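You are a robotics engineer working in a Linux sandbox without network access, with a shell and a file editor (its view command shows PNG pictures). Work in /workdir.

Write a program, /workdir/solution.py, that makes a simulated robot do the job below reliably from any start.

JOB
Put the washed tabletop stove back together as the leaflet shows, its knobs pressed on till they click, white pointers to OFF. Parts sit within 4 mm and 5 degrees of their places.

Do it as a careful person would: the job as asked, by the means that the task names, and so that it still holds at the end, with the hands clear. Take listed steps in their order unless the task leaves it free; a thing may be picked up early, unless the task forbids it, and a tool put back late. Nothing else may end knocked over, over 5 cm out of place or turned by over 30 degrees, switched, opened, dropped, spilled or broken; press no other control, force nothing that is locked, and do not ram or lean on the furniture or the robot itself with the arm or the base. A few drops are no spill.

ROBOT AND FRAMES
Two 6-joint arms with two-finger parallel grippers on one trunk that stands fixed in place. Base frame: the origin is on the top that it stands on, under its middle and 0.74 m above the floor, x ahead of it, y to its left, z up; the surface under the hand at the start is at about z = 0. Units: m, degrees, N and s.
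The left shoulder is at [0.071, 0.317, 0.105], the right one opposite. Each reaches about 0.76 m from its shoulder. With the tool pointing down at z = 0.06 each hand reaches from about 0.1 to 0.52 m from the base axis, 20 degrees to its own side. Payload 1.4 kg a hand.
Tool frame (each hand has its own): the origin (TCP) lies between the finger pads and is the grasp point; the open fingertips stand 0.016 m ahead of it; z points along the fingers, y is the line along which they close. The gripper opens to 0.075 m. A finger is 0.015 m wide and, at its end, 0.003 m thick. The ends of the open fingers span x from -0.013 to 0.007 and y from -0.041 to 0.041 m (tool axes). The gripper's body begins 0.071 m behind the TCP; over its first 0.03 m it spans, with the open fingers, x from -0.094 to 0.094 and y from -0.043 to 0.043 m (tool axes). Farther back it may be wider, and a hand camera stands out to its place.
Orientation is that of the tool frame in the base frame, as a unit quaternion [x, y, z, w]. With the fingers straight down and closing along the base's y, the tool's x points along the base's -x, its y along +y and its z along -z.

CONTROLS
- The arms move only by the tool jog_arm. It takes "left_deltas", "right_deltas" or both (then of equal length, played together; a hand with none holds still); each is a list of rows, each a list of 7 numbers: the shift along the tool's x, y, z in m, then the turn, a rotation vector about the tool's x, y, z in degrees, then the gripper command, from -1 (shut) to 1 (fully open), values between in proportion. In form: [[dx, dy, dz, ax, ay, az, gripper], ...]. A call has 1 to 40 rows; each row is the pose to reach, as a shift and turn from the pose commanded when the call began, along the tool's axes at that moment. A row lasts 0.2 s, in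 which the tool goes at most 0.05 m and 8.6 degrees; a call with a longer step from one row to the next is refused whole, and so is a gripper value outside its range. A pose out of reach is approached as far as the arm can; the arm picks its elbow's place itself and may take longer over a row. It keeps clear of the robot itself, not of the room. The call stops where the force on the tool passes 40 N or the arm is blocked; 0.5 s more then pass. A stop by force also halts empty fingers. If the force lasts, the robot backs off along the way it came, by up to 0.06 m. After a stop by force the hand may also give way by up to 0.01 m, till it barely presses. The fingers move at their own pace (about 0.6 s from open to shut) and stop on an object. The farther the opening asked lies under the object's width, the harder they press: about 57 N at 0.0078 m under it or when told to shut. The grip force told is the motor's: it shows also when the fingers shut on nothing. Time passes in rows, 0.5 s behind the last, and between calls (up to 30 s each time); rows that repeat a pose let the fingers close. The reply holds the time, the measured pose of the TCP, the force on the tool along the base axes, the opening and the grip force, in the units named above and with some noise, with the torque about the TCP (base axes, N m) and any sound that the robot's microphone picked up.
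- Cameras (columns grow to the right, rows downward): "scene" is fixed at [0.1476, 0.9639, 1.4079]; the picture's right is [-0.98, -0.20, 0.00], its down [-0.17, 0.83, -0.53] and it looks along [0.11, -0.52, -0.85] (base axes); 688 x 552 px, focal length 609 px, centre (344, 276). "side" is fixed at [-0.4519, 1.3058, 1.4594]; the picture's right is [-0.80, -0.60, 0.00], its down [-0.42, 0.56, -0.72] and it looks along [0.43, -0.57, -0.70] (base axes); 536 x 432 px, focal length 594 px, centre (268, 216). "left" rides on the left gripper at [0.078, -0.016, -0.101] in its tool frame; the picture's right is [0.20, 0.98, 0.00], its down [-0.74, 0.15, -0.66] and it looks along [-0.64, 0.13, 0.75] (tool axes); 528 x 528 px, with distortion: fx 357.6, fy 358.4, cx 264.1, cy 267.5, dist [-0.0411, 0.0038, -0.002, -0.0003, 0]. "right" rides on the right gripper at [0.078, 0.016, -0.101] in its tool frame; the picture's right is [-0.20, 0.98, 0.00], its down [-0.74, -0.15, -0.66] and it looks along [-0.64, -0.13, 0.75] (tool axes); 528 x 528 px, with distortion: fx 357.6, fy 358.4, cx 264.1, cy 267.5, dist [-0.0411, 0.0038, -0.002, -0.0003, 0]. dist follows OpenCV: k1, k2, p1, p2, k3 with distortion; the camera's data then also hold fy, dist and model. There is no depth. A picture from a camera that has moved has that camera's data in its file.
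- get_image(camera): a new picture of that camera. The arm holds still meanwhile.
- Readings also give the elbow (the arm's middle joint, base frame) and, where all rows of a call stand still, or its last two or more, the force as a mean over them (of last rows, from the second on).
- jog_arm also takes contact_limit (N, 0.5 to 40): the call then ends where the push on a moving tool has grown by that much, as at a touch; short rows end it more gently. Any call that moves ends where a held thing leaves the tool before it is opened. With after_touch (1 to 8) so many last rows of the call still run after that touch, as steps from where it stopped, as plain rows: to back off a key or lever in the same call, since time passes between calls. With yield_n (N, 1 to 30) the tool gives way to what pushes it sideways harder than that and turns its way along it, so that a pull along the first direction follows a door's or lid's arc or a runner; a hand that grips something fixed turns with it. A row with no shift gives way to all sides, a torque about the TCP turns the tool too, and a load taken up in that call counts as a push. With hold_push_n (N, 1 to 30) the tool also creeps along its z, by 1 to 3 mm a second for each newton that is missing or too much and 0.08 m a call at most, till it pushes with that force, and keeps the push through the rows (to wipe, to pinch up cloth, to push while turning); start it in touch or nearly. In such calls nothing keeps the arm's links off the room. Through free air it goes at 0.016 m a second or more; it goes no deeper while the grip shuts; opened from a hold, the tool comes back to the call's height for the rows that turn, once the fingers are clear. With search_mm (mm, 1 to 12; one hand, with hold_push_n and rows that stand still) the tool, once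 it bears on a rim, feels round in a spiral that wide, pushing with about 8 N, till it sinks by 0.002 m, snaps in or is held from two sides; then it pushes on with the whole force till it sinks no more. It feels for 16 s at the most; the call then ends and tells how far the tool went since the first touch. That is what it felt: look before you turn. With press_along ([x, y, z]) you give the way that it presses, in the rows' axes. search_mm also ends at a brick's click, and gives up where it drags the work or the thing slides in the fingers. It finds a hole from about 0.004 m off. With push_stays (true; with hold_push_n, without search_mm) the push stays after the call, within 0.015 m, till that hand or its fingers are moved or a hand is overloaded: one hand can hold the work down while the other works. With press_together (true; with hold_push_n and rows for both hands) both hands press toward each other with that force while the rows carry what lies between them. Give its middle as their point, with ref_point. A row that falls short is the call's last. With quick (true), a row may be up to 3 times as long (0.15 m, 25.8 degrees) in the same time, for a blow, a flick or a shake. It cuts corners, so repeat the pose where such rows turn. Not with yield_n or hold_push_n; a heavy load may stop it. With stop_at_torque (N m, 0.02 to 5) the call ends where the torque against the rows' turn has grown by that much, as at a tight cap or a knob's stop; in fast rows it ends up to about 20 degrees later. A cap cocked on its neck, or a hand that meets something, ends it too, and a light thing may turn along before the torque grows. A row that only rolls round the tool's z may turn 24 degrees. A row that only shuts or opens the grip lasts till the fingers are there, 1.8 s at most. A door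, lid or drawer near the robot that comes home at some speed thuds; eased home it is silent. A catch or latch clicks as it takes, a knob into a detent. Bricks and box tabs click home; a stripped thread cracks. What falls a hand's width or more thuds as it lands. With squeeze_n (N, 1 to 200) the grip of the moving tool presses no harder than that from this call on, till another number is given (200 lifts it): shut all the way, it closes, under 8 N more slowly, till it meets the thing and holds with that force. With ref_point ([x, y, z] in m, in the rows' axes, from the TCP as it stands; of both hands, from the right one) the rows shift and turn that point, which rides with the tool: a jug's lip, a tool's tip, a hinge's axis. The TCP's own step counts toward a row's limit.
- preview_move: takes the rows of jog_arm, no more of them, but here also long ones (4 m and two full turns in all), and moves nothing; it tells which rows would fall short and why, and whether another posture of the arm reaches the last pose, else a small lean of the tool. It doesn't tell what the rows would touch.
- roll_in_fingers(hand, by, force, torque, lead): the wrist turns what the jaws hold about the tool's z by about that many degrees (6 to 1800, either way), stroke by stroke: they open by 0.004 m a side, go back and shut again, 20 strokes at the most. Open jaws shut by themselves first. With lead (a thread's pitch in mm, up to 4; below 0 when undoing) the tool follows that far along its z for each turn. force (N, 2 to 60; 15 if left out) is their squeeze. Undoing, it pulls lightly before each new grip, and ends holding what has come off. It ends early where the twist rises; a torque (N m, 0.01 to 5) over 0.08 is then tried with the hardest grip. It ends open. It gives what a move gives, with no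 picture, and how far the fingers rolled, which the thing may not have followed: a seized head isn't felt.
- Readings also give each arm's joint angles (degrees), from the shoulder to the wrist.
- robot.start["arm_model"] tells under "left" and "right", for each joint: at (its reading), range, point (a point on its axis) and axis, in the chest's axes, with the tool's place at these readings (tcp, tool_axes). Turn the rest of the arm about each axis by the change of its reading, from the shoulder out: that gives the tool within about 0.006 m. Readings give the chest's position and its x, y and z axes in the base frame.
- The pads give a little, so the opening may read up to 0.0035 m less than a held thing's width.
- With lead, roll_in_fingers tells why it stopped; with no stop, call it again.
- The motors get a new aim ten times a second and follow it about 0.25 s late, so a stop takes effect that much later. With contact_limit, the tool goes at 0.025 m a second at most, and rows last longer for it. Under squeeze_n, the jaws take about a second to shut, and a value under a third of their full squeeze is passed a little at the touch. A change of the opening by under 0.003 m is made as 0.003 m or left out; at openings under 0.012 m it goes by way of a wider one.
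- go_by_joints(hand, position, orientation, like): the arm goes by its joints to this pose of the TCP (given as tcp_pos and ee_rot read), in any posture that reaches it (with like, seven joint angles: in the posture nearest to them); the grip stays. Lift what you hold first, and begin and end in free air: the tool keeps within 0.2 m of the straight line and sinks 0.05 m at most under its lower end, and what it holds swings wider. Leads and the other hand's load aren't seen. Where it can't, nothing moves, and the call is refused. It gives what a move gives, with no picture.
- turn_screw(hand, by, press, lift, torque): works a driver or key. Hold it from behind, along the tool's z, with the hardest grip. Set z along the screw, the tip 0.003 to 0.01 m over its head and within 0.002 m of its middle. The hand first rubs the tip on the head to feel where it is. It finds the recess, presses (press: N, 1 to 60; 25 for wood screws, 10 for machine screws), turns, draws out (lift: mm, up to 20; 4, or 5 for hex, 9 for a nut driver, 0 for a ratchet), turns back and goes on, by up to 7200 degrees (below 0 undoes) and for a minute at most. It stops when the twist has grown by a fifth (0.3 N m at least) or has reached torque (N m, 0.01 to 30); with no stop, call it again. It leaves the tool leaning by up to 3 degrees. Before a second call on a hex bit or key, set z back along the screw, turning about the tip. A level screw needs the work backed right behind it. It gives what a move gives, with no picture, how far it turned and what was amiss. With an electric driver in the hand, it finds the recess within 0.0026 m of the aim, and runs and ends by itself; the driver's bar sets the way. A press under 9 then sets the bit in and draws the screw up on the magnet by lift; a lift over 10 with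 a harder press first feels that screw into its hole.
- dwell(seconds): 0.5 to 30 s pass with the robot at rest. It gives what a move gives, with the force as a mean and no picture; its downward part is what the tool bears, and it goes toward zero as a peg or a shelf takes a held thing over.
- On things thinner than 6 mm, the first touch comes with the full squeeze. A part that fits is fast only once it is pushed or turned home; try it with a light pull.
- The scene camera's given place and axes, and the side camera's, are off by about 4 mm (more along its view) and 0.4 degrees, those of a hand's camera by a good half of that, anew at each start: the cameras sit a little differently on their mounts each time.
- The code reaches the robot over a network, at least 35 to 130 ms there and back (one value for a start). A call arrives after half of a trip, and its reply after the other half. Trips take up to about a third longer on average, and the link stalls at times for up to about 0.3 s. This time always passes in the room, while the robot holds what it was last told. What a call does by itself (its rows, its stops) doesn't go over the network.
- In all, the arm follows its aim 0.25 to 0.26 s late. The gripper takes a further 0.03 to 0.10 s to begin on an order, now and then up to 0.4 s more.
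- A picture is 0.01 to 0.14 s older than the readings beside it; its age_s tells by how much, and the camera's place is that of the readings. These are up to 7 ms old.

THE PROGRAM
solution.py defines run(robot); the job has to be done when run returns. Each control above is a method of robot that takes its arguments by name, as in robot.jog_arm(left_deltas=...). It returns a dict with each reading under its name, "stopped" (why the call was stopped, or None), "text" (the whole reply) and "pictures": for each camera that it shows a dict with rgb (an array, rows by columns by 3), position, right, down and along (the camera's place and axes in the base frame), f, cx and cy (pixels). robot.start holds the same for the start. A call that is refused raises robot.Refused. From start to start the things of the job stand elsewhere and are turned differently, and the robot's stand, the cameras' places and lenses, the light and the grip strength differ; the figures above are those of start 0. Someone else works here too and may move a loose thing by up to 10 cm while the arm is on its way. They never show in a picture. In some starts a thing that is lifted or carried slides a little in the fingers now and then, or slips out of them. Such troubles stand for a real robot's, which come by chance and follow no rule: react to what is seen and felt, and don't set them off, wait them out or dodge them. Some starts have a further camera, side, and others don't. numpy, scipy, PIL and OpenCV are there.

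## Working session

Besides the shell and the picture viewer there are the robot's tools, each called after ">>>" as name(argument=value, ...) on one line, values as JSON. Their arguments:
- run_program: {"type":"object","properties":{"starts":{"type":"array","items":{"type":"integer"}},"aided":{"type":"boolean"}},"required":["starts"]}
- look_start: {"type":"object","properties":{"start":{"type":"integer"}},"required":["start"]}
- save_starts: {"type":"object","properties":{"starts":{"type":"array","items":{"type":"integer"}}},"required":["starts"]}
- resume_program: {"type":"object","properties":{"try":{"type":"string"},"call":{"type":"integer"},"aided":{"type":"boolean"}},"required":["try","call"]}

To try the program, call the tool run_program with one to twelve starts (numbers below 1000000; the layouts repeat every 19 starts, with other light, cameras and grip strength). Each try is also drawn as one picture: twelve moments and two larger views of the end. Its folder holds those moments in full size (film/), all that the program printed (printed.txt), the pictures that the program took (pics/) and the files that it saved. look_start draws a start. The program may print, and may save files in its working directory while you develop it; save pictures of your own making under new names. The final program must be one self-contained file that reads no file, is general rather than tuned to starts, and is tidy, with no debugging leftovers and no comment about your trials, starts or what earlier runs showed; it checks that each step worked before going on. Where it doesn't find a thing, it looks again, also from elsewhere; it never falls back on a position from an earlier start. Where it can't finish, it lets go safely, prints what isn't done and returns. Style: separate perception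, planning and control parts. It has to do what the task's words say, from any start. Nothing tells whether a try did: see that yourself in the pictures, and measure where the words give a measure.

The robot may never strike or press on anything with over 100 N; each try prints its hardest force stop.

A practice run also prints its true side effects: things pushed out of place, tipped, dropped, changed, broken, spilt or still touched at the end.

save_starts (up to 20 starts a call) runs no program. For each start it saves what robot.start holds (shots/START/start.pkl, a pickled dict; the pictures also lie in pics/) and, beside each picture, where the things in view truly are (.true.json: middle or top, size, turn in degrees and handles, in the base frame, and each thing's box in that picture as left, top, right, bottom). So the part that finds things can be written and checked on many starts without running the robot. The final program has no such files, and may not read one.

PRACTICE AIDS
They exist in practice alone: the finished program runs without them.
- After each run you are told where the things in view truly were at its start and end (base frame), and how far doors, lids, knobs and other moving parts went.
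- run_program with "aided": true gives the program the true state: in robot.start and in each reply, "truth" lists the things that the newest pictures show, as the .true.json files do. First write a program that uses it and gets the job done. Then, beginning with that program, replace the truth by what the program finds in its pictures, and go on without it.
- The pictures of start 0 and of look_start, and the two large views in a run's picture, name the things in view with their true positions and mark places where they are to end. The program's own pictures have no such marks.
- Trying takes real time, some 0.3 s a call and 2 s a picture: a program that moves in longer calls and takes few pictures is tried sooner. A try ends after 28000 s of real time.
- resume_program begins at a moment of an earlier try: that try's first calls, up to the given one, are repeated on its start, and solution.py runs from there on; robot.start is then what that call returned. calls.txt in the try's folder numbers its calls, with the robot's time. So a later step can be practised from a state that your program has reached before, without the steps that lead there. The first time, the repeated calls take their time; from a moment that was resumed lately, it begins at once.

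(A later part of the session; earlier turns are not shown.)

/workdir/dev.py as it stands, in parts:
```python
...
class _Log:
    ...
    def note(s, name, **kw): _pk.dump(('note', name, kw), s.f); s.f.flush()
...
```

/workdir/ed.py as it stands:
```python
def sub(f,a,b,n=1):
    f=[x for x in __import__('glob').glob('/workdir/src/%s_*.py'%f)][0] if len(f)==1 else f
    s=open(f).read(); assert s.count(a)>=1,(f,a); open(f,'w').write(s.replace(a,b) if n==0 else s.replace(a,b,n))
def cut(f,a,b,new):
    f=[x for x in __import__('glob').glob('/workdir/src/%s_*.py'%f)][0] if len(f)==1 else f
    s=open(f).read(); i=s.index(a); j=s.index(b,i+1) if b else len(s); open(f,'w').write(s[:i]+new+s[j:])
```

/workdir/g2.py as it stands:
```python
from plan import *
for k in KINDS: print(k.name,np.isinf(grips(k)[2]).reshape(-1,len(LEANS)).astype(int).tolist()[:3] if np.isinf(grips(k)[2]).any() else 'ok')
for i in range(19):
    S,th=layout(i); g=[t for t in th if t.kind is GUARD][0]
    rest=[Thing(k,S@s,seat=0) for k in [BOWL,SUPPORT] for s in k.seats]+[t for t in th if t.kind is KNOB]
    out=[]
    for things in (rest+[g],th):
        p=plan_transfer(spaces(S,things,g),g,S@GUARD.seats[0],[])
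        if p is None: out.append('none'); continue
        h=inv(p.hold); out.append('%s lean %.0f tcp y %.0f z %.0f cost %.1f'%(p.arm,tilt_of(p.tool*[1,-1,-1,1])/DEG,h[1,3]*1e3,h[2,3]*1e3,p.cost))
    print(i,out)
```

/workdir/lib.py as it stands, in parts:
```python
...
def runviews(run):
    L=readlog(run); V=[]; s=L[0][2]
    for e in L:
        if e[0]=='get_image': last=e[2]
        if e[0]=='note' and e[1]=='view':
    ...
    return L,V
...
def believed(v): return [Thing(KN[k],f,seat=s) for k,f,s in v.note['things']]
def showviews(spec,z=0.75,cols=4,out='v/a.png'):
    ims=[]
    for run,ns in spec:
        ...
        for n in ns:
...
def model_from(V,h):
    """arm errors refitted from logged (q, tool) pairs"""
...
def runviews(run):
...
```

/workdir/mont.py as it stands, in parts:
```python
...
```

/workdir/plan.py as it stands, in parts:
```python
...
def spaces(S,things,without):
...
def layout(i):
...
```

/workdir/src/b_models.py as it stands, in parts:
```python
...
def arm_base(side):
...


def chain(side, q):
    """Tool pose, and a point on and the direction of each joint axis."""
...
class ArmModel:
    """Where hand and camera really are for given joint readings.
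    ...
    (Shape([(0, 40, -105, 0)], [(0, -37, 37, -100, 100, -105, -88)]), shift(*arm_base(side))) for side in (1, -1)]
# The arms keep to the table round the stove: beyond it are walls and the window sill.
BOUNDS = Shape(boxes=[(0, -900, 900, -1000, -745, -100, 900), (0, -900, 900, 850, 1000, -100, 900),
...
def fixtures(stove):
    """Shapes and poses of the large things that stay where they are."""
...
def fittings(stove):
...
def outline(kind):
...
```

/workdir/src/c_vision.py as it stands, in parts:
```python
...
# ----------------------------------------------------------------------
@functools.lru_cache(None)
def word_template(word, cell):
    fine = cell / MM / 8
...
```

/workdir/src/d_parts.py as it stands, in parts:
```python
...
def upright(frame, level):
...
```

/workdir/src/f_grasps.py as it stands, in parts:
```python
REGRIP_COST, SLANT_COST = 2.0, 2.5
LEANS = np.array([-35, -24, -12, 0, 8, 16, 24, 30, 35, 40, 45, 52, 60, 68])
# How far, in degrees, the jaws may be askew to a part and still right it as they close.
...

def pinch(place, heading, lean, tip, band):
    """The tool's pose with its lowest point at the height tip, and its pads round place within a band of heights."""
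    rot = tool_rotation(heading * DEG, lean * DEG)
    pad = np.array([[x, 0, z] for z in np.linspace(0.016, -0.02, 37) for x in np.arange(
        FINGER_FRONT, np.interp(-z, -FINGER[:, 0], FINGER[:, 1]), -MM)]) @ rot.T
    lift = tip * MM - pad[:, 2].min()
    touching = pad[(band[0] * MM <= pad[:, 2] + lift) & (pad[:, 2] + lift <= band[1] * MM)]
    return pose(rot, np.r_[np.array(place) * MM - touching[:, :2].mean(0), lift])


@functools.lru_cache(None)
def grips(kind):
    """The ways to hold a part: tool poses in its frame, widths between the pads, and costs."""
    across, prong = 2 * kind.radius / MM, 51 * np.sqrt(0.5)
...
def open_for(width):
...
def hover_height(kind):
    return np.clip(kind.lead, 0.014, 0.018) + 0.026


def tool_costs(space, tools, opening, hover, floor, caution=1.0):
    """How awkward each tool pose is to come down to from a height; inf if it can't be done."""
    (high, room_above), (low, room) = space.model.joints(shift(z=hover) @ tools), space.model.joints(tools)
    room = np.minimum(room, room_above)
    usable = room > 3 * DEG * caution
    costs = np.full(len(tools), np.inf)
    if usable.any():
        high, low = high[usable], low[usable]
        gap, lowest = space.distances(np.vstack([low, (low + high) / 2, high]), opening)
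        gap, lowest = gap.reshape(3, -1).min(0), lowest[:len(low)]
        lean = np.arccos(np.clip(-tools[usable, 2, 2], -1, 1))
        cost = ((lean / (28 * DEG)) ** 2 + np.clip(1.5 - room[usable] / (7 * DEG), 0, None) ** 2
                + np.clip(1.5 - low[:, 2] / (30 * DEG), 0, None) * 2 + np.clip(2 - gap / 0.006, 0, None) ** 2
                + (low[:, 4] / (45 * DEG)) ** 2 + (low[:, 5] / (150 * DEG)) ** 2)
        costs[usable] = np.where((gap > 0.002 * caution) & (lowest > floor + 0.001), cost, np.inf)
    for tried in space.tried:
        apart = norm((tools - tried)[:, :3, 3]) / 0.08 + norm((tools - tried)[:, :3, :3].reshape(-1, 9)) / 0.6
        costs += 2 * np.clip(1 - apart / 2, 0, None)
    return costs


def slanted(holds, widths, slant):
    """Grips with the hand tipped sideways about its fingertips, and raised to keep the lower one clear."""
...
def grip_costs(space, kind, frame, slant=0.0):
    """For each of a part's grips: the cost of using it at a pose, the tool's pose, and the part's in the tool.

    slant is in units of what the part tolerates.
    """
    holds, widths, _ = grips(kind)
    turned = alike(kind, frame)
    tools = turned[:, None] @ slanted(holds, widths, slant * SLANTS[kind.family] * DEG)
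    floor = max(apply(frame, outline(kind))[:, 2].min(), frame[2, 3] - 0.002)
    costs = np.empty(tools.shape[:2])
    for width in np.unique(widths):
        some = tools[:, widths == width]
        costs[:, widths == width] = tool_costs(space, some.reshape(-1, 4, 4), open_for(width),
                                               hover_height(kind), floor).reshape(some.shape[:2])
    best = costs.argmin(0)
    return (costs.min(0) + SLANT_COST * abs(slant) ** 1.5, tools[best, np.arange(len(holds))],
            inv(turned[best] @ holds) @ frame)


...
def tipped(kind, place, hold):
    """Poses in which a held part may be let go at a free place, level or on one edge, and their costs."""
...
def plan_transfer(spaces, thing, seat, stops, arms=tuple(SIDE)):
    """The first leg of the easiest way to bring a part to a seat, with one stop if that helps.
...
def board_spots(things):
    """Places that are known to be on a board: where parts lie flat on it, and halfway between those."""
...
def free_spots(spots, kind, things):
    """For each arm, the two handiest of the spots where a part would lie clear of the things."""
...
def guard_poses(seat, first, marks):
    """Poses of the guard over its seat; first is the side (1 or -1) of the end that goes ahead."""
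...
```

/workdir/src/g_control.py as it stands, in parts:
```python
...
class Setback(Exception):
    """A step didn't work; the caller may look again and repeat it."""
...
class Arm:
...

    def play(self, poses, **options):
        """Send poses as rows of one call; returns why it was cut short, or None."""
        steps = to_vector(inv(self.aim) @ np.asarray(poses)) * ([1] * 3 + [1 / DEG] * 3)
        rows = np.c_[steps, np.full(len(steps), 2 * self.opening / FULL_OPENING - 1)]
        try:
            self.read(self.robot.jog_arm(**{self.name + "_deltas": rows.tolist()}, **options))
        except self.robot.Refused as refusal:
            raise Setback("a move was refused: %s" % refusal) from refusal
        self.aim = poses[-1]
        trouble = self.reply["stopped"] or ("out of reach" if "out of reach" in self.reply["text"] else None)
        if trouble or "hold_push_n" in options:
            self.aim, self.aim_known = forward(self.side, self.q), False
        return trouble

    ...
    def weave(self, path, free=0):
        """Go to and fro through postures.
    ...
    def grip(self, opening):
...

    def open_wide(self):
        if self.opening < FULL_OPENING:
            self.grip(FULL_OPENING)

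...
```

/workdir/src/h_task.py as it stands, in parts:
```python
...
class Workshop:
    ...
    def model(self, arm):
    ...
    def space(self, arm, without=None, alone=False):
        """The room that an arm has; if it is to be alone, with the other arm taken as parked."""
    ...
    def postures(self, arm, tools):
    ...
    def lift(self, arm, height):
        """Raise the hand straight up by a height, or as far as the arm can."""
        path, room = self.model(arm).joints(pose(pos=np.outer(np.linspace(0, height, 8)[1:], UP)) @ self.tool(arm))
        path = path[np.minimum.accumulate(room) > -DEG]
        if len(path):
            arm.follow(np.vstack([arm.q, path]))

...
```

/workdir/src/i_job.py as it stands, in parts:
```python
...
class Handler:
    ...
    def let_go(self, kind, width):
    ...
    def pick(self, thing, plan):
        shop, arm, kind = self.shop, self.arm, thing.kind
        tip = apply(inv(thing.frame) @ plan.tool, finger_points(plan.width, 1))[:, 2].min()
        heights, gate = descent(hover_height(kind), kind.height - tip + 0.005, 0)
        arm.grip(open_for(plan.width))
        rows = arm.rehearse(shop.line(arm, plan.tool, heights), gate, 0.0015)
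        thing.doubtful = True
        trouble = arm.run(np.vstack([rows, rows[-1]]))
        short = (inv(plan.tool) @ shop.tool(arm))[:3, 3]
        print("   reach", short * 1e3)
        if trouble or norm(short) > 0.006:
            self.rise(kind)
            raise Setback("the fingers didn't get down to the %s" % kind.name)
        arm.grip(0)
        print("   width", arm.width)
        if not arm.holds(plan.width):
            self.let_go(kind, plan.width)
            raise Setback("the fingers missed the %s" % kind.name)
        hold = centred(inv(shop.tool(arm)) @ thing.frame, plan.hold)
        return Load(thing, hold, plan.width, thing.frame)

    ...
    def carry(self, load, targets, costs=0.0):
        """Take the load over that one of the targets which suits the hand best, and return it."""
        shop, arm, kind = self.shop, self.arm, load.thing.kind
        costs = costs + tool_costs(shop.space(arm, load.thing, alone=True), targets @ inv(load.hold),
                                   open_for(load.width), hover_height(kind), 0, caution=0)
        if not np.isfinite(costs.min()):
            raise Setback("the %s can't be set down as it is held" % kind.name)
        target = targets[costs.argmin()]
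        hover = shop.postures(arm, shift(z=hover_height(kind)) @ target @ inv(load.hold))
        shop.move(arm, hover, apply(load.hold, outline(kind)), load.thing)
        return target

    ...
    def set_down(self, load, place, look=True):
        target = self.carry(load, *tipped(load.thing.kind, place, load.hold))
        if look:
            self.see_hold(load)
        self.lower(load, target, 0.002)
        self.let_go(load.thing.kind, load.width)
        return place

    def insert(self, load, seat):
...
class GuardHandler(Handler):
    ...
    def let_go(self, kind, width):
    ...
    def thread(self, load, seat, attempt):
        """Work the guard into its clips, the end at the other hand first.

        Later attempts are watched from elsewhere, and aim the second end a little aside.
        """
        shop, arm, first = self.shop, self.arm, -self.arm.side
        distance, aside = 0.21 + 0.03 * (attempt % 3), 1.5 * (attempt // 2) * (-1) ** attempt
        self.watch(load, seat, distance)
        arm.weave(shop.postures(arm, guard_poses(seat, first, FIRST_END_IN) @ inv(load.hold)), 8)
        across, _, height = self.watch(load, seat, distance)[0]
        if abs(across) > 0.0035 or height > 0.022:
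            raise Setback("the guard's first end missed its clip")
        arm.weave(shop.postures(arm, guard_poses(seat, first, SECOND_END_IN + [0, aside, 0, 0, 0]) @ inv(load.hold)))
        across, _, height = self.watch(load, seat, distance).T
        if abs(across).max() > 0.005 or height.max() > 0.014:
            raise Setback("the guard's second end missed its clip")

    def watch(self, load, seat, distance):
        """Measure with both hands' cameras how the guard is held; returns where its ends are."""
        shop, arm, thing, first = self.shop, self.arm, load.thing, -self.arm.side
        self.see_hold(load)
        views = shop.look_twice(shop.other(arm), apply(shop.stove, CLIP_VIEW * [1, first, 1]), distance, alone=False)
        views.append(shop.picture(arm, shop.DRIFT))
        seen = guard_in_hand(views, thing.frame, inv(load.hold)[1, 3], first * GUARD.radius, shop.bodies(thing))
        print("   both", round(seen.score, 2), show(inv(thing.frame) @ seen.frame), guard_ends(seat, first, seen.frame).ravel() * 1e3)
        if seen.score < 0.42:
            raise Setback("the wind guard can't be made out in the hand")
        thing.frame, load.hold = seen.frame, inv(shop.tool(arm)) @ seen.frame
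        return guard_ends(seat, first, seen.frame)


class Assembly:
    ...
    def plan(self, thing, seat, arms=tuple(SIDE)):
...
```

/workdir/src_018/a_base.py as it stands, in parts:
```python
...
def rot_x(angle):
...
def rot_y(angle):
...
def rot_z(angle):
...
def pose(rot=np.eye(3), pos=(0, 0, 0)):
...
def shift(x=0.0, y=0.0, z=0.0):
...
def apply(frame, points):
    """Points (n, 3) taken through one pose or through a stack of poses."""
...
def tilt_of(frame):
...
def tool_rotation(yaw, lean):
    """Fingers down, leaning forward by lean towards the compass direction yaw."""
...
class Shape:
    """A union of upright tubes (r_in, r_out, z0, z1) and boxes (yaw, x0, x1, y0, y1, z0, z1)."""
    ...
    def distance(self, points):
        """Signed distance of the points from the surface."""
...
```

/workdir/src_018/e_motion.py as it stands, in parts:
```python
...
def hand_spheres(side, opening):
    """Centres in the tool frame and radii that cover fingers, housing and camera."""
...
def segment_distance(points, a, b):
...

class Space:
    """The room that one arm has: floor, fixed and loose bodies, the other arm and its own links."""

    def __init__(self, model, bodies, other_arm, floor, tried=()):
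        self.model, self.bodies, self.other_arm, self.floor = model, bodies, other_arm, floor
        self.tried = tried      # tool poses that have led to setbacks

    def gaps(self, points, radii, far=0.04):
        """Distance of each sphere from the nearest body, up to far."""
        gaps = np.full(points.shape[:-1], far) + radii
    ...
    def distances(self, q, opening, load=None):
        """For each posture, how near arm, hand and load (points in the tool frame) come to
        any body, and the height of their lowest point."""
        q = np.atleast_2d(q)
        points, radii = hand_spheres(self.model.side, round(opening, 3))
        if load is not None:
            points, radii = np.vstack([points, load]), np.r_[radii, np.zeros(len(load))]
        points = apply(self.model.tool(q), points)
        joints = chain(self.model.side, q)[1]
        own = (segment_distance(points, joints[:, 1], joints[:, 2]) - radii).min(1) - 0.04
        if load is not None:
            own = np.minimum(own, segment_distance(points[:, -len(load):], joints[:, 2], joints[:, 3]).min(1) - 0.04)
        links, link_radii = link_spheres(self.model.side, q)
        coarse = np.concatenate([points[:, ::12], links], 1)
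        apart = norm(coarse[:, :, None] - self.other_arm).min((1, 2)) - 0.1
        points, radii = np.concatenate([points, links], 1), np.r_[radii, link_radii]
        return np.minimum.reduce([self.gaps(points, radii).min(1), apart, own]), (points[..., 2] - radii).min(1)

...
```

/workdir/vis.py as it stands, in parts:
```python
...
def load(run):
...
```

View /workdir/v/a.png

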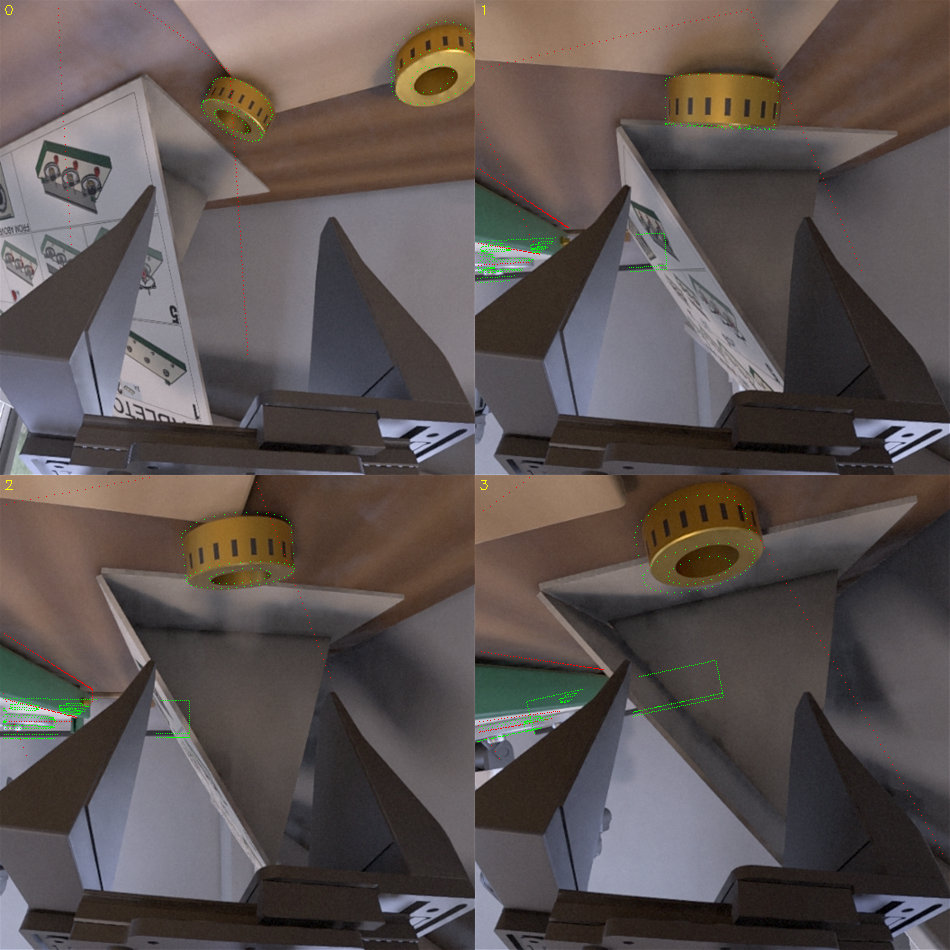

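```bash
cd /workdir; cp -r src src_020; grep -n "def upright" -A6 src/*.py; grep -n "def rests_at" -A16 src/*.py; cat > e1.py <<'E'
from ed import *
# 1 own body
sub('b','''# The arms keep to the table round''','''FOOT = Shape(boxes=[(0, -15, 15, -85, 85, -105, -58)])     # the core of an arm's foot, from the arm's base
# The arms keep to the table round''')
sub('e','''class Space:
''','''def own_gap(side, q, opening):
    """How much nearer the robot would let the hand come to its own upper arm and foot."""
    tool, joints, _ = chain(side, q)
    centres, radii = hand_spheres(side, round(opening, 3))
    points, is_camera = apply(tool, centres), centres[:, 0] > 0.03
    upper_arm = segment_distance(points, joints[:, 1], joints[:, 2]) - np.where(is_camera, 0.037, 0.047)
    return (np.minimum(upper_arm, FOOT.distance(points - arm_base(side)) - 0.026) - radii).min(1)


class Space:
''')
cut('e','''        joints = chain(self.model.side, q)[1]
''','''        links, link_radii''','''        own = own_gap(self.model.side, q, opening)
        if load is not None:
            joints = apply(self.model.base, chain(self.model.side, q)[1])
            own = np.minimum.reduce([own] + [
                segment_distance(points[:, -len(load):], joints[:, k], joints[:, k + 1]).min(1) - 0.04 for k in (1, 2)])
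''')
sub('h','''        path = path[np.minimum.accumulate(room) > -DEG]
''','''        gap = own_gap(arm.side, np.vstack([arm.q, path]), arm.width)
        path = path[np.minimum.accumulate((room > -DEG) & (gap[1:] > min(gap[0], 0) - 0.002))]
''')
# 2 gentle closing
sub('g','''    def play(self, poses, **options):
        """Send poses as rows of one call; returns why it was cut short, or None."""''','''    def play(self, poses, openings=None, **options):
        """Send poses as rows of one call; returns why it was cut short, or None."""
        openings = np.full(len(poses), self.opening) if openings is None else openings''')
sub('g','''rows = np.c_[steps, np.full(len(steps), 2 * self.opening / FULL_OPENING - 1)]''','''rows = np.c_[steps, 2 * openings / FULL_OPENING - 1]''')
sub('g','''    def open_wide(self):''','''    def shut(self, width):
        """Grip something of a width, in small steps so that the first finger there doesn't flick it away."""
        openings = np.repeat(np.arange(self.opening, max(width - 0.007, 0.012), -0.004), 2)
        self.play([self.aim] * len(openings), openings)
        self.grip(0)

    def open_wide(self):''')
sub('i','''        arm.grip(0)
''','''        arm.shut(plan.width)
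''')
# 3
sub('i','''        self.let_go(load.thing.kind, load.width)
        return place
''','''        self.let_go(load.thing.kind, load.width)
        return upright(target, place[2, 3])
''')
# 4
sub('f','''    return np.clip(kind.lead, 0.014, 0.018) + 0.026''','''    """How far a part is lifted before it goes sideways; a support has to clear the whole burner."""
    return {"support": 0.06, "guard": 0.044}.get(kind.family, 0.04)''')
# 5
sub('f','''def tool_costs(space, tools, opening, hover, floor, caution=1.0):
    """How awkward each tool pose is to come down to from a height; inf if it can't be done."""''','''def tool_costs(space, tools, opening, hover, floor, caution=1.0, spare=0.0):
    """How awkward each tool pose is to come down to from a height; inf if it can't be done.

    spare is the room that the joints should have left for moves round that pose.
    """''')
sub('f','''np.clip(1.5 - room[usable] / (7 * DEG), 0, None) ** 2''','''np.clip(1.5 - (room[usable] - spare) / (7 * DEG), 0, None) ** 2''')
sub('f','''    costs = np.empty(tools.shape[:2])
''','''    costs, spare = np.empty(tools.shape[:2]), 8 * DEG * (kind is GUARD)
''')
sub('f','''hover_height(kind), floor).reshape(some.shape[:2])''','''hover_height(kind), floor, spare=spare).reshape(some.shape[:2])''')
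sub('i','''        shop, arm, first = self.shop, self.arm, -self.arm.side
        distance, aside''','''        distance, aside''')
sub('i','''arm.weave(shop.postures(arm, guard_poses(seat, first, FIRST_END_IN) @ inv(load.hold)), 8)''','''self.arm.weave(self.postures(load, seat, FIRST_END_IN), 8)''')
sub('i','''arm.weave(shop.postures(arm, guard_poses(seat, first, SECOND_END_IN + [0, aside, 0, 0, 0]) @ inv(load.hold)))''','''self.arm.weave(self.postures(load, seat, SECOND_END_IN + [0, aside, 0, 0, 0]))''')
sub('i','''    def watch(self, load, seat, distance):''','''    def postures(self, load, seat, marks):
        """Postures that take the guard through marks; it leans a little if the arm can't reach them otherwise."""
        frames = guard_poses(seat, -self.arm.side, marks)
        for lean in np.array([0, -1.5, -3, -4.5]) * DEG:
            path, room = self.shop.model(self.arm).joints(frames @ pose(rot_y(lean)) @ inv(load.hold))
            if room.min() > 0:
                return path
        raise Setback("the clips are out of the %s arm's reach" % self.arm.name)

    def watch(self, load, seat, distance):''')
E
python3 e1.py; export OMP_NUM_THREADS=1; python3 g2.py; python3 plan.py x 6 14
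```

```text
src/d_parts.py:157:def upright(frame, level):
src/d_parts.py-158-    return pose(rot_z(yaw_of(frame)), (frame[0, 3], frame[1, 3], level))
src/d_parts.py-159-
src/d_parts.py-160-
src/d_parts.py-161-def slide_to(view, kind, frame, level):
src/d_parts.py-162-    """The pose moved along the line of sight until its underside is on a level."""
src/d_parts.py-163-    ray = apply(frame, UP * kind.height / 2) - view.eye
src/d_parts.py:271:def rests_at(seen, target):
src/d_parts.py-272-    """Whether a part that has been seen lies at a pose, as far as a picture can tell."""
src/d_parts.py-273-    off = inv(target) @ seen.frame
src/d_parts.py-274-    if seen.kind is GUARD:
src/d_parts.py-275-        ends = np.array([[0, y, GUARD.height / 2] for y in (-0.19, 0.19)])
src/d_parts.py-276-        return seen.score > 0.45 and (abs(apply(off, ends) - ends) < [0.005, 0.006, 0.013]).all()
src/d_parts.py-277-    turned = abs(yaw_of(off)) > 4.5 * DEG and seen.kind.turns
src/d_parts.py-278-    return (seen.score > 0.45 and norm(off[:2, 3]) < 0.0045 and abs(off[2, 3]) < HOME
src/d_parts.py-279-            and tilt_of(off) < 4.5 * DEG and not turned)
src/d_parts.py-280-
src/d_parts.py-281-
src/d_parts.py-282-def sight_seat(view, kind, seat, covers):
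src/d_parts.py-283-    """A seat's pose as a view shows what the part goes onto there; None if that isn't there."""
src/d_parts.py-284-    shape, place = kind.guide
src/d_parts.py-285-    middle = (seat @ place)[:3, 3]
src/d_parts.py-286-    covers = [body for body in covers if body[0] is not shape or norm(body[1][:3, 3] - middle) > 0.02]
src/d_parts.py-287-
drip bowl ok
large flame ring ok
small flame ring ok
medium flame ring ok
large flame cover ok
small flame cover ok
medium flame cover ok
pot support [[0, 0, 0, 0, 0, 0, 0, 0, 0, 0, 0, 0, 0, 1], [1, 0, 0, 0, 0, 0, 0, 0, 0, 0, 0, 0, 0, 0]]
wind guard [[1, 1, 0, 0, 0, 0, 0, 0, 1, 1, 1, 1, 1, 1], [1, 0, 0, 0, 0, 0, 0, 0, 0, 1, 1, 1, 1, 1], [1, 0, 0, 0, 0, 0, 0, 0, 0, 0, 1, 1, 1, 1]]
knob ok
0 ['right lean 35 tcp y 61 z 66 cost 8.1', 'right lean 35 tcp y 61 z 66 cost 8.1']
1 ['right lean 30 tcp y 1 z 57 cost 3.5', 'right lean 30 tcp y 1 z 57 cost 3.5']
2 ['right lean 30 tcp y 1 z 57 cost 4.4', 'right lean 30 tcp y 1 z 57 cost 4.4']
3 ['right lean 16 tcp y 6 z 57 cost 6.1', 'right lean 16 tcp y 6 z 57 cost 6.1']
4 ['right lean 30 tcp y 31 z 57 cost 6.0', 'right lean 30 tcp y 31 z 57 cost 6.0']
5 ['right lean 24 tcp y 3 z 57 cost 4.2', 'right lean 24 tcp y 3 z 57 cost 4.2']
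6 ['right lean 30 tcp y 31 z 57 cost 4.5', 'right lean 30 tcp y 31 z 57 cost 4.5']
7 ['right lean 35 tcp y 61 z 66 cost 8.1', 'right lean 35 tcp y 61 z 66 cost 8.1']
8 ['right lean 35 tcp y 61 z 66 cost 8.7', 'right lean 35 tcp y 61 z 66 cost 8.7']
9 ['right lean 24 tcp y 3 z 57 cost 2.7', 'right lean 24 tcp y 3 z 57 cost 2.7']
10 ['right lean 30 tcp y 61 z 57 cost 7.5', 'right lean 30 tcp y 61 z 57 cost 7.5']
11 ['right lean 35 tcp y 61 z 66 cost 9.3', 'right lean 35 tcp y 61 z 66 cost 9.3']
12 ['right lean 24 tcp y 3 z 57 cost 2.2', 'right lean 24 tcp y 3 z 57 cost 2.2']
13 ['left lean 24 tcp y 20 z 74 cost 12.7', 'left lean 24 tcp y 20 z 74 cost 12.7']
14 ['right lean 24 tcp y 3 z 57 cost 2.2', 'right lean 24 tcp y 3 z 57 cost 2.2']
15 ['right lean 30 tcp y 31 z 57 cost 4.8', 'right lean 30 tcp y 31 z 57 cost 4.8']
16 ['right lean 30 tcp y 31 z 57 cost 6.0', 'right lean 30 tcp y 31 z 57 cost 6.0']
17 ['right lean 24 tcp y 3 z 57 cost 2.8', 'right lean 24 tcp y 3 z 57 cost 2.8']
18 ['right lean 30 tcp y 1 z 57 cost 4.0', 'right lean 30 tcp y 1 z 57 cost 4.0']
6 r24/5 r8/2 r11/2 | l8/0 l19/4>>l0/0 l0/0 | r0/5>l0/2 r16/1 r0/0 | l8/0 l8/0 l8/0 | r30/4 | l0/1 l0/1 l0/3 | 47s
14 r16/3 r0/2 r0/2 | l24/2 l24/4 l0/0 | r24/2 r8/0 r0/0 | l16/1 l8/0 l16/1 | r24/2 | l8/2>r0/0 l0/1 FAIL[[0.14, 0.35]] | 39s
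```

```bash
cd /workdir; export OMP_NUM_THREADS=1; grep "wind guard\|guard's" runs/020_start70/dev.txt; cat > t.py <<'E'
from plan import *
L,V=runviews('020_start147'); v=[v for v in V if v.n==567][0]; S=v.note['stove']; th=believed(v)
k=[t for t in th if t.kind is KNOB and t.seat is None][0]; print(k.frame, tilt_of(k.frame)/DEG, [t for t in v.truth if 'knob' in t['name'] and t['centre'][0]<0.18])
M={h:model_from(V,h) for h in SIDE}; print(M['left'].errors[:5])
B=fixtures(S)+fittings(S)+[(t.kind.shape,t.frame) for t in th if t is not k]
pickle.dump((S,k.frame,M['left'].errors,M['left'].nominal_mount),open('k14.pkl','wb'))
holds,widths,own=grips(KNOB); m=M['left']
sp=Space(m,B,np.array([[0,0,5.]]),0.06)
rows=[]
for slant in (0,1,-1,1.7,-1.7,2.4,-2.4):
    tools=k.frame@slanted(holds,widths,slant*18*DEG)
    for hover in (0.04,0.02):
        q0,r0=m.joints(tools); q1,r1=m.joints(shift(z=hover)@tools)
        for i in np.nonzero(np.minimum(r0,r1)>0)[0]:
            op=open_for(widths[i]); g=own_gap(1,np.array([q0[i],q1[i]]),op); gap,low=sp.distances([q0[i],q1[i]],op)
            rows.append((min(g)*1e3,hover,slant,i//14,LEANS[i%14],r0[i]/DEG,r1[i]/DEG,*(g*1e3),gap.min()*1e3,low[0]*1e3,*(q0[i]/DEG)))
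rows.sort(reverse=True)
np.set_printoptions(precision=2); 
for r in rows[:22]: print(np.array(r).round(2).tolist())
E
python3 t.py; python3 -c "
from lib import *
showviews([('020_start147',[563,567,579,591])],z=0.9,cols=2)"
```

```text
492  > wind guard 0 left final cost 9.5 lean 35
533 Setback: the guard's first end missed its clip
[[ 0.2   0.85 -0.49  0.14]
 [-0.97  0.23 -0.    0.35]
 [ 0.11  0.48  0.87  0.01]
 [ 0.    0.    0.    1.  ]] 29.220141885050545 [{'name': 'red stove knob', 'centre': [0.129, 0.351, 0.019], 'size': [0.032, 0.032, 0.026], 'yaw': -165.0, 'tilt': 29, 'foot_top_z': [-0.002, 0.04]}, {'name': 'red stove knob', 'centre': [0.178, -0.003, 0.071], 'size': [0.032, 0.032, 0.026], 'yaw': -90.0, 'tilt': 0, 'foot_top_z': [0.058, 0.084]}]
[ 0.01  0.   -0.    0.   -0.02]
[-4.46, 0.02, -2.4, 7.0, -35.0, 8.94, 3.69, -0.65, -4.46, -4.46, 2.4, 61.84, 7.88, 136.13, 79.06, 20.76, 80.52]
[-5.5, 0.02, -2.4, 6.0, -35.0, 10.74, 5.39, -4.31, -5.5, -5.5, 5.64, 46.87, 0.05, 137.6, 77.26, 14.8, 79.06]
[-5.57, 0.02, 2.4, 6.0, -35.0, 15.38, 11.09, -5.29, -5.57, -5.57, 6.77, -12.5, -16.12, 147.97, 71.09, -27.94, -37.68]
[-5.77, 0.04, -1.0, 7.0, -35.0, 19.56, 8.67, -5.77, -4.11, -5.77, 1.49, 52.55, -9.87, 142.9, 68.44, 15.34, 51.68]
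[-5.77, 0.02, -1.0, 7.0, -35.0, 19.56, 13.98, -5.77, -5.31, -5.77, 1.49, 52.55, -9.87, 142.9, 68.44, 15.34, 51.68]
[-5.83, 0.04, 2.4, 6.0, -35.0, 15.38, 5.64, -5.29, -5.83, -5.83, 6.77, -12.5, -16.12, 147.97, 71.09, -27.94, -37.68]
[-6.58, 0.04, -1.7, 7.0, -35.0, 14.4, 3.66, -5.98, -6.58, -6.58, 2.17, 58.32, -1.42, 139.61, 73.6, 18.93, 66.85]
[-6.65, 0.04, 2.4, 7.0, -24.0, 13.81, 6.79, -6.65, 0.69, -6.65, 10.88, -1.28, -23.81, 147.53, 70.6, -24.68, -37.17]
[-6.65, 0.02, 2.4, 7.0, -24.0, 13.81, 11.91, -6.65, -0.75, -6.65, 10.88, -1.28, -23.81, 147.53, 70.6, -24.68, -37.17]
[-6.75, 0.02, -1.7, 7.0, -35.0, 14.4, 8.93, -5.98, -6.75, -6.75, 2.17, 58.32, -1.42, 139.61, 73.6, 18.93, 66.85]
[-7.0, 0.04, -2.4, 5.0, -35.0, 12.64, 1.99, -7.0, -6.32, -7.0, 9.23, 30.43, -6.97, 140.02, 75.36, 7.92, 76.14]
[-7.0, 0.02, -2.4, 5.0, -35.0, 12.64, 7.2, -7.0, -5.99, -7.0, 9.23, 30.43, -6.97, 140.02, 75.36, 7.92, 76.14]
[-7.0, 0.02, -2.4, 5.0, -24.0, 11.41, 6.01, -5.87, -7.0, -7.0, 9.7, 41.16, -9.67, 140.2, 76.59, 13.37, 85.16]
[-7.24, 0.04, -2.4, 5.0, -24.0, 11.41, 0.85, -5.87, -7.24, -7.24, 9.7, 41.16, -9.67, 140.2, 76.59, 13.37, 85.16]
[-7.25, 0.02, -2.4, 7.0, -24.0, 8.39, 3.06, -4.17, -7.25, -7.25, 2.67, 71.32, 6.16, 137.54, 79.61, 24.92, 86.89]
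[-7.5, 0.02, -2.4, 6.0, -24.0, 9.73, 4.35, -4.64, -7.5, -7.5, 5.88, 56.91, -1.89, 138.37, 78.27, 19.65, 86.8]
[-7.81, 0.02, -2.4, 8.0, -35.0, 7.68, 2.59, -7.81, -7.33, -7.81, 0.33, 75.87, 15.88, 135.74, 80.32, 25.76, 80.59]
[-7.97, 0.04, -2.4, 6.0, -35.0, 10.74, 0.21, -4.31, -7.97, -7.97, 5.64, 46.87, 0.05, 137.6, 77.26, 14.8, 79.06]
[-8.28, 0.04, 2.4, 7.0, -35.0, 17.89, 7.01, -8.28, 0.34, -8.28, 10.13, 7.99, -14.83, 144.53, 70.11, -20.33, -31.01]
[-8.28, 0.02, 2.4, 7.0, -35.0, 17.89, 12.29, -8.28, -4.38, -8.28, 10.13, 7.99, -14.83, 144.53, 70.11, -20.33, -31.01]
[-8.71, 0.02, -2.4, 5.0, -12.0, 9.54, 4.13, -7.02, -8.71, -8.71, 8.88, 54.01, -9.84, 140.6, 78.46, 19.1, 96.55]
[-9.12, 0.04, -1.7, 8.0, -35.0, 13.22, 2.53, -9.12, -5.82, -9.12, -0.77, 72.49, 6.53, 138.92, 74.78, 24.2, 66.31]
```

View /workdir/v/a.png

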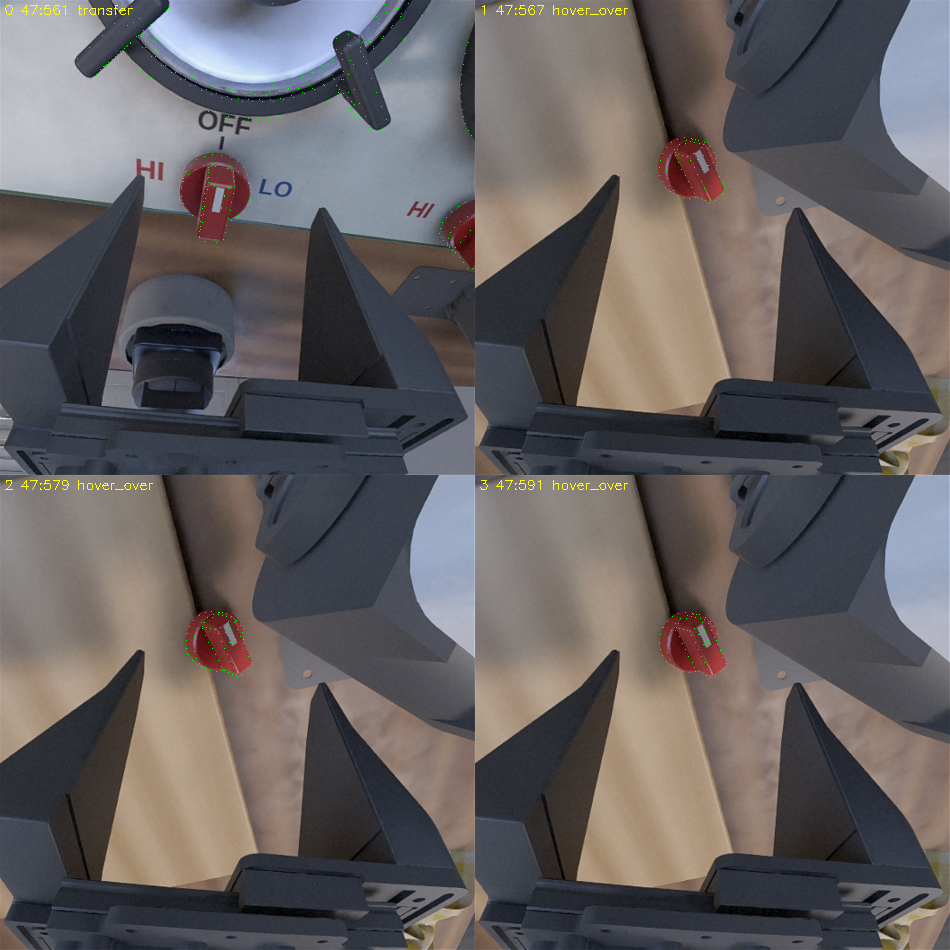

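```bash
cd /workdir; export OMP_NUM_THREADS=1; cat > t.py <<'E'
from plan import *
S,F,err,mount=pickle.load(open('k14.pkl','rb')); m=ArmModel(1,mount,err)
sp=Space(m,fixtures(S)+fittings(S),np.array([[0,0,5.]]),0.06)
# free search: tool orientation in the world, closing axis level or along the knob's base plane, tips round the knob's middle
rows=[]
for name,ctr,width in (('skirt',[0,0,0.006],0.0322),('fin',[0,0,0.017],0.0108)):
  c=apply(F,ctr)
  for yaw in range(-180,180,10):
    for lean in range(-60,61,6):
      for roll in (-30,-20,-10,0,10,20,30):
        R=tool_rotation(yaw*DEG,lean*DEG)@rot_x(roll*DEG); T=pose(R,c-R@[0,0,0.012])
        rows.append((name,width,yaw,lean,roll,T))
T=np.array([r[-1] for r in rows]); q0,r0=m.joints(T); q1,r1=m.joints(shift(z=0.03)@T); ok=np.nonzero(np.minimum(r0,r1)>2*DEG)[0]
out=[]
for i in ok:
    name,width,yaw,lean,roll,t=rows[i]; cl=(inv(F)@t)[:3,1]
    askew=np.arcsin(abs(cl[2]))/DEG if name=='skirt' else np.arccos(abs(cl[1]))/DEG
    if askew>45: continue
    g=[own_gap(1,np.array([q0[i],q1[i]]),width+e)*1e3 for e in (0.022,0.012)]
    out.append((round(g[0].min(),1),name,yaw,lean,roll,round(askew),g[0].round(1).tolist(),g[1].round(1).tolist(),round(min(r0[i],r1[i])/DEG),(q0[i]/DEG).round().tolist()))
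out.sort(reverse=True)
for name in('skirt','fin'):
    for lim in (45,20):
        for r in [r for r in out if r[1]==name and r[5]<=lim][:5]: print(r)
        print()
E
python3 t.py
```

```text
(np.float64(16.6), 'skirt', -10, -30, 30, 20, [16.6, 17.6], [16.6, 17.4], 8, [30.0, 17.0, 132.0, 72.0, 5.0, 40.0])
(np.float64(16.0), 'skirt', -10, -42, 20, 11, [16.0, 16.9], [16.2, 17.0], 8, [20.0, 23.0, 130.0, 73.0, -2.0, 28.0])
(np.float64(16.0), 'skirt', -20, -54, 30, 13, [16.0, 16.6], [16.0, 16.7], 3, [18.0, 37.0, 124.0, 79.0, -3.0, 28.0])
(np.float64(15.9), 'skirt', -20, -48, 30, 16, [15.9, 17.1], [16.0, 16.9], 5, [19.0, 32.0, 127.0, 77.0, -2.0, 31.0])
(np.float64(15.5), 'skirt', -10, -36, 20, 13, [15.5, 16.4], [15.8, 16.6], 9, [21.0, 17.0, 133.0, 71.0, -1.0, 32.0])

(np.float64(16.6), 'skirt', -10, -30, 30, 20, [16.6, 17.6], [16.6, 17.4], 8, [30.0, 17.0, 132.0, 72.0, 5.0, 40.0])
(np.float64(16.0), 'skirt', -10, -42, 20, 11, [16.0, 16.9], [16.2, 17.0], 8, [20.0, 23.0, 130.0, 73.0, -2.0, 28.0])
(np.float64(16.0), 'skirt', -20, -54, 30, 13, [16.0, 16.6], [16.0, 16.7], 3, [18.0, 37.0, 124.0, 79.0, -3.0, 28.0])
(np.float64(15.9), 'skirt', -20, -48, 30, 16, [15.9, 17.1], [16.0, 16.9], 5, [19.0, 32.0, 127.0, 77.0, -2.0, 31.0])
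(np.float64(15.5), 'skirt', -10, -36, 20, 13, [15.5, 16.4], [15.8, 16.6], 9, [21.0, 17.0, 133.0, 71.0, -1.0, 32.0])

(np.float64(1.6), 'fin', -40, -54, 0, 44, [1.6, 1.7], [1.6, 2.5], 9, [-19.0, 23.0, 138.0, 71.0, -18.0, 20.0])
(np.float64(-0.6), 'fin', -70, -60, 20, 44, [5.5, -0.6], [9.5, 3.6], 9, [-27.0, 30.0, 138.0, 72.0, -18.0, 28.0])
(np.float64(-1.0), 'fin', -40, -60, 0, 44, [-0.8, -1.0], [-0.8, -1.0], 8, [-19.0, 30.0, 136.0, 73.0, -18.0, 18.0])
(np.float64(-1.4), 'fin', -40, -48, 0, 44, [4.9, -1.4], [4.9, 2.5], 10, [-18.0, 16.0, 140.0, 70.0, -17.0, 23.0])
(np.float64(-1.8), 'fin', -60, -60, 10, 40, [5.1, -1.8], [9.1, 2.2], 9, [-27.0, 29.0, 139.0, 71.0, -19.0, 24.0])

(np.float64(-20.9), 'fin', -50, -60, -20, 20, [-20.9, -20.6], [-20.9, -20.6], 13, [-45.0, 27.0, 145.0, 67.0, -24.0, 10.0])
(np.float64(-22.6), 'fin', -50, -54, -20, 19, [-18.9, -22.6], [-18.9, -18.6], 13, [-45.0, 19.0, 147.0, 66.0, -24.0, 11.0])
(np.float64(-24.8), 'fin', 100, -12, 10, 19, [-24.8, -22.8], [-22.4, -21.8], 12, [81.0, -30.0, 151.0, 66.0, 12.0, -13.0])
(np.float64(-26.0), 'fin', -50, -48, -20, 18, [-22.1, -26.0], [-22.1, -21.8], 13, [-45.0, 11.0, 149.0, 66.0, -24.0, 12.0])
(np.float64(-27.5), 'fin', 90, 0, 20, 16, [-27.5, -25.6], [-27.5, -25.6], 6, [88.0, -43.0, 154.0, 67.0, 18.0, 5.0])
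```

```bash
cd /workdir; export OMP_NUM_THREADS=1; cat > e1.py <<'E'
from ed import *
sub('f','LEANS = np.array([-35,','LEANS = np.array([-55, -45, -35,')
cut('f','def pinch(','@functools.lru_cache(None)\ndef grips','''def pinch(place, heading, lean, tip, band):
    """The tool's pose with its fingertips at the height tip, and its pads round place within a band of heights."""
    rot = tool_rotation(heading * DEG, lean * DEG)
    pad = np.array([[x, 0, z] for z in np.linspace(0.016, -0.02, 37) for x in np.arange(
        FINGER_FRONT, np.interp(-z, -FINGER[:, 0], FINGER[:, 1]), -MM)])
    lift = tip * MM - (pad[pad[:, 2] > 0] @ rot[2]).min()
    heights = (pad @ rot[2] + lift) / MM
    touching = pad[(band[0] <= heights) & (heights <= band[1])]
    foremost = touching[touching[:, 2] > touching[:, 2].max() - 0.0135]
    return pose(rot, np.r_[np.array(place) * MM - rot[:2] @ foremost.mean(0), lift])


''')
sub('i','''        costs = costs + tool_costs(shop.space(arm, load.thing, alone=True), targets @ inv(load.hold),
                                   open_for(load.width), hover_height(kind), 0, caution=0)''','''        floor = apply(targets[0], outline(kind))[:, 2].min() - 0.003
        costs = costs + tool_costs(shop.space(arm, load.thing, alone=True), targets @ inv(load.hold),
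                                   open_for(load.width), hover_height(kind), floor, caution=0)''')
E
python3 e1.py; cat > t.py <<'E'
from plan import *
L,V=runviews('020_start147'); v=[v for v in V if v.n==567][0]; S=v.note['stove']; th=believed(v)
k=[t for t in th if t.kind is KNOB and t.seat is None][0]
M={h:model_from(V,h) for h in SIDE}
sp=spaces(S,th,k)
for h in SIDE: sp[h].model=M[h]
spots=board_spots(layout(14)[1])
stops=[(S@pose(rot_z(a*DEG),(-0.066,y,0)),False) for y in(-.073,.073) for a in range(0,360,45)]+[(x,False) for x in free_spots(spots,KNOB,[k])]
for fr in (k.frame,upright(k.frame,0.0),upright(k.frame,0.01)):
  k.frame=fr
  p=plan_transfer(sp,k,S@KNOB.seats[0],stops)
  if p is None: print('none'); continue
  q=M[p.arm].joints(p.tool)[0]
  print(p.cost,p.arm,p.width,p.target[:3,3],'lean',tilt_of(p.tool*[1,-1,-1,1])/DEG,'rel',tilt_of(inv(p.hold)*[1,-1,-1,1])/DEG,q/DEG,own_gap(1,q[None],open_for(p.width))*1e3,sp['left'].distances(q,open_for(p.width)))
  T,c=tipped(KNOB,p.target,p.hold); cc=c+tool_costs(sp[p.arm],T@inv(p.hold),open_for(p.width),0.04,p.target[2,3]-0.003,caution=0); print(cc.round(1))
E
python3 t.py; python3 g2.py | cut -c1-60 | tail -19
```

```text
none
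10.505886215823343 left 0.0108 [0.18 0.14 0.06] lean 32.655220606077265 rel 11.999999999999986 [ 45.99   1.57 136.79  73.83  -6.47 -55.7 ] [5.1] (array([0.01]), array([0.01]))
[0.8 inf inf inf inf inf inf 1.7 1.5 inf 3.7]
none
0 ['right lean 30 tcp y 65 z 57 cost 7.9', 'right lean 30 tc
1 ['right lean 30 tcp y 5 z 57 cost 3.5', 'right lean 30 tcp
2 ['right lean 30 tcp y 5 z 57 cost 4.2', 'right lean 30 tcp
3 ['right lean 16 tcp y 6 z 57 cost 6.1', 'right lean 16 tcp
4 ['right lean 30 tcp y 35 z 57 cost 5.7', 'right lean 30 tc
5 ['right lean 24 tcp y 5 z 57 cost 4.2', 'right lean 24 tcp
6 ['right lean 30 tcp y 35 z 57 cost 4.5', 'right lean 30 tc
7 ['right lean 30 tcp y 65 z 57 cost 8.0', 'right lean 30 tc
8 ['right lean 35 tcp y 64 z 66 cost 8.5', 'right lean 35 tc
9 ['right lean 24 tcp y 5 z 57 cost 2.6', 'right lean 24 tcp
10 ['right lean 30 tcp y 65 z 57 cost 7.2', 'right lean 30 t
11 ['right lean 35 tcp y 64 z 66 cost 9.1', 'right lean 35 t
12 ['right lean 24 tcp y 5 z 57 cost 2.2', 'right lean 24 tc
13 ['left lean 24 tcp y 22 z 65 cost 11.0', 'left lean 24 tc
14 ['right lean 24 tcp y 5 z 57 cost 2.2', 'right lean 24 tc
15 ['right lean 30 tcp y 35 z 57 cost 4.7', 'right lean 30 t
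16 ['right lean 30 tcp y 35 z 57 cost 5.7', 'right lean 30 t
17 ['right lean 24 tcp y 5 z 57 cost 2.7', 'right lean 24 tc
18 ['right lean 30 tcp y 5 z 57 cost 3.9', 'right lean 30 tc
```

```bash
cd /workdir; export OMP_NUM_THREADS=1; cat > t.py <<'E'
from plan import *
S,F,err,mount=pickle.load(open('k14.pkl','rb')); m=ArmModel(1,mount,err)
sp=Space(m,fixtures(S)+fittings(S),np.array([[0,0,5.]]),0.06)
holds,widths,own=grips(KNOB); n=len(LEANS)
print(F[:3,3],np.isinf(own).reshape(-1,n).astype(int)[[0,2]])
rows=[]
for slant in (0,1,-1,1.7,-1.7):
    tools=F@slanted(holds,widths,slant*18*DEG)
    q0,r0=m.joints(tools); q1,r1=m.joints(shift(z=0.04)@tools)
    for i in np.nonzero(np.minimum(r0,r1)>0)[0]:
            op=open_for(widths[i]); g=own_gap(1,np.array([q0[i],q1[i]]),op); gap,low=sp.distances([q0[i],q1[i]],op)
            rows.append((min(g)*1e3,slant,i//n,LEANS[i%n],r0[i]/DEG,r1[i]/DEG,*(g*1e3),gap.min()*1e3,low[0]*1e3,tilt_of(tools[i]*[1,-1,-1,1])/DEG,own[i],*(tools[i,:3,3]*1e3)))
rows.sort(reverse=True)
print('own slant hold lean room0 room1 g0 g1 gap low worldlean owncost tcp')
for r in rows[:16]: print(np.array(r).round(1).tolist())
E
python3 t.py
```

```text
[0.14 0.35 0.01] [[0 0 0 0 0 0 0 0 0 0 0 0 0 0 0 0]
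 [0 0 0 0 0 0 0 0 0 0 0 0 0 0 0 0]]
own slant hold lean room0 room1 g0 g1 gap low worldlean owncost tcp
[2.9, -1.0, 7.0, -55.0, 16.7, 6.2, 5.4, 2.9, 2.9, 1.0, 35.9, 2.0, 127.9, 354.2, 28.9]
[0.2, -1.0, 7.0, -45.0, 18.6, 7.8, 3.8, 0.2, 0.2, 0.8, 30.3, 2.0, 126.9, 354.4, 28.8]
[0.2, -1.7, 8.0, -55.0, 10.5, 0.6, 0.2, 0.8, 0.2, -4.3, 51.2, 2.0, 123.3, 356.0, 31.7]
[-2.1, -1.0, 8.0, -55.0, 14.7, 4.5, -2.1, -1.4, -2.1, -7.6, 44.8, 2.0, 126.6, 354.9, 28.2]
[-2.3, -1.7, 8.0, -45.0, 12.2, 1.9, -2.3, -0.9, -2.3, -1.3, 48.4, 2.0, 122.1, 356.2, 31.3]
[-3.2, -1.7, 7.0, -45.0, 13.9, 3.4, 2.2, -3.2, -3.2, 1.5, 38.7, 2.0, 124.0, 356.2, 32.3]
[-3.5, -1.7, 7.0, -55.0, 12.6, 2.4, 3.5, -3.5, -3.5, 1.8, 42.0, 2.0, 125.0, 355.6, 32.7]
[-3.6, -1.0, 6.0, -55.0, 18.7, 7.9, 2.8, -3.6, -3.6, 5.1, 29.4, 2.0, 128.9, 353.0, 29.5]
[-3.9, -1.0, 8.0, -45.0, 17.0, 6.4, -3.9, -1.7, -3.9, -2.5, 39.9, 2.0, 125.5, 354.8, 28.0]
[-5.1, -1.7, 6.0, -55.0, 14.9, 4.3, -1.5, -5.1, -5.1, 5.2, 34.6, 2.0, 126.5, 354.6, 33.5]
[-5.3, -1.0, 7.0, -35.0, 19.5, 8.7, -5.3, -3.6, -5.3, 1.8, 27.2, 2.0, 125.6, 354.6, 29.4]
[-6.0, -1.7, 7.0, -35.0, 14.3, 3.6, -5.5, -6.0, -6.0, 2.4, 37.5, 2.0, 122.7, 356.7, 32.8]
[-7.2, -1.0, 6.0, -45.0, 20.2, 9.4, -5.8, -7.2, -7.2, 4.9, 22.2, 2.0, 128.0, 353.5, 29.4]
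[-7.4, -1.7, 6.0, -45.0, 15.8, 5.1, -5.1, -7.4, -7.4, 5.0, 29.9, 2.0, 125.7, 355.5, 33.3]
[-8.5, -1.7, 5.0, -55.0, 16.8, 5.9, -8.2, -8.5, -8.5, 9.1, 31.2, 2.0, 127.6, 353.0, 34.1]
[-8.6, -1.7, 8.0, -35.0, 13.2, 2.5, -8.6, -5.3, -8.6, -0.6, 47.0, 2.0, 120.8, 356.3, 31.7]
```

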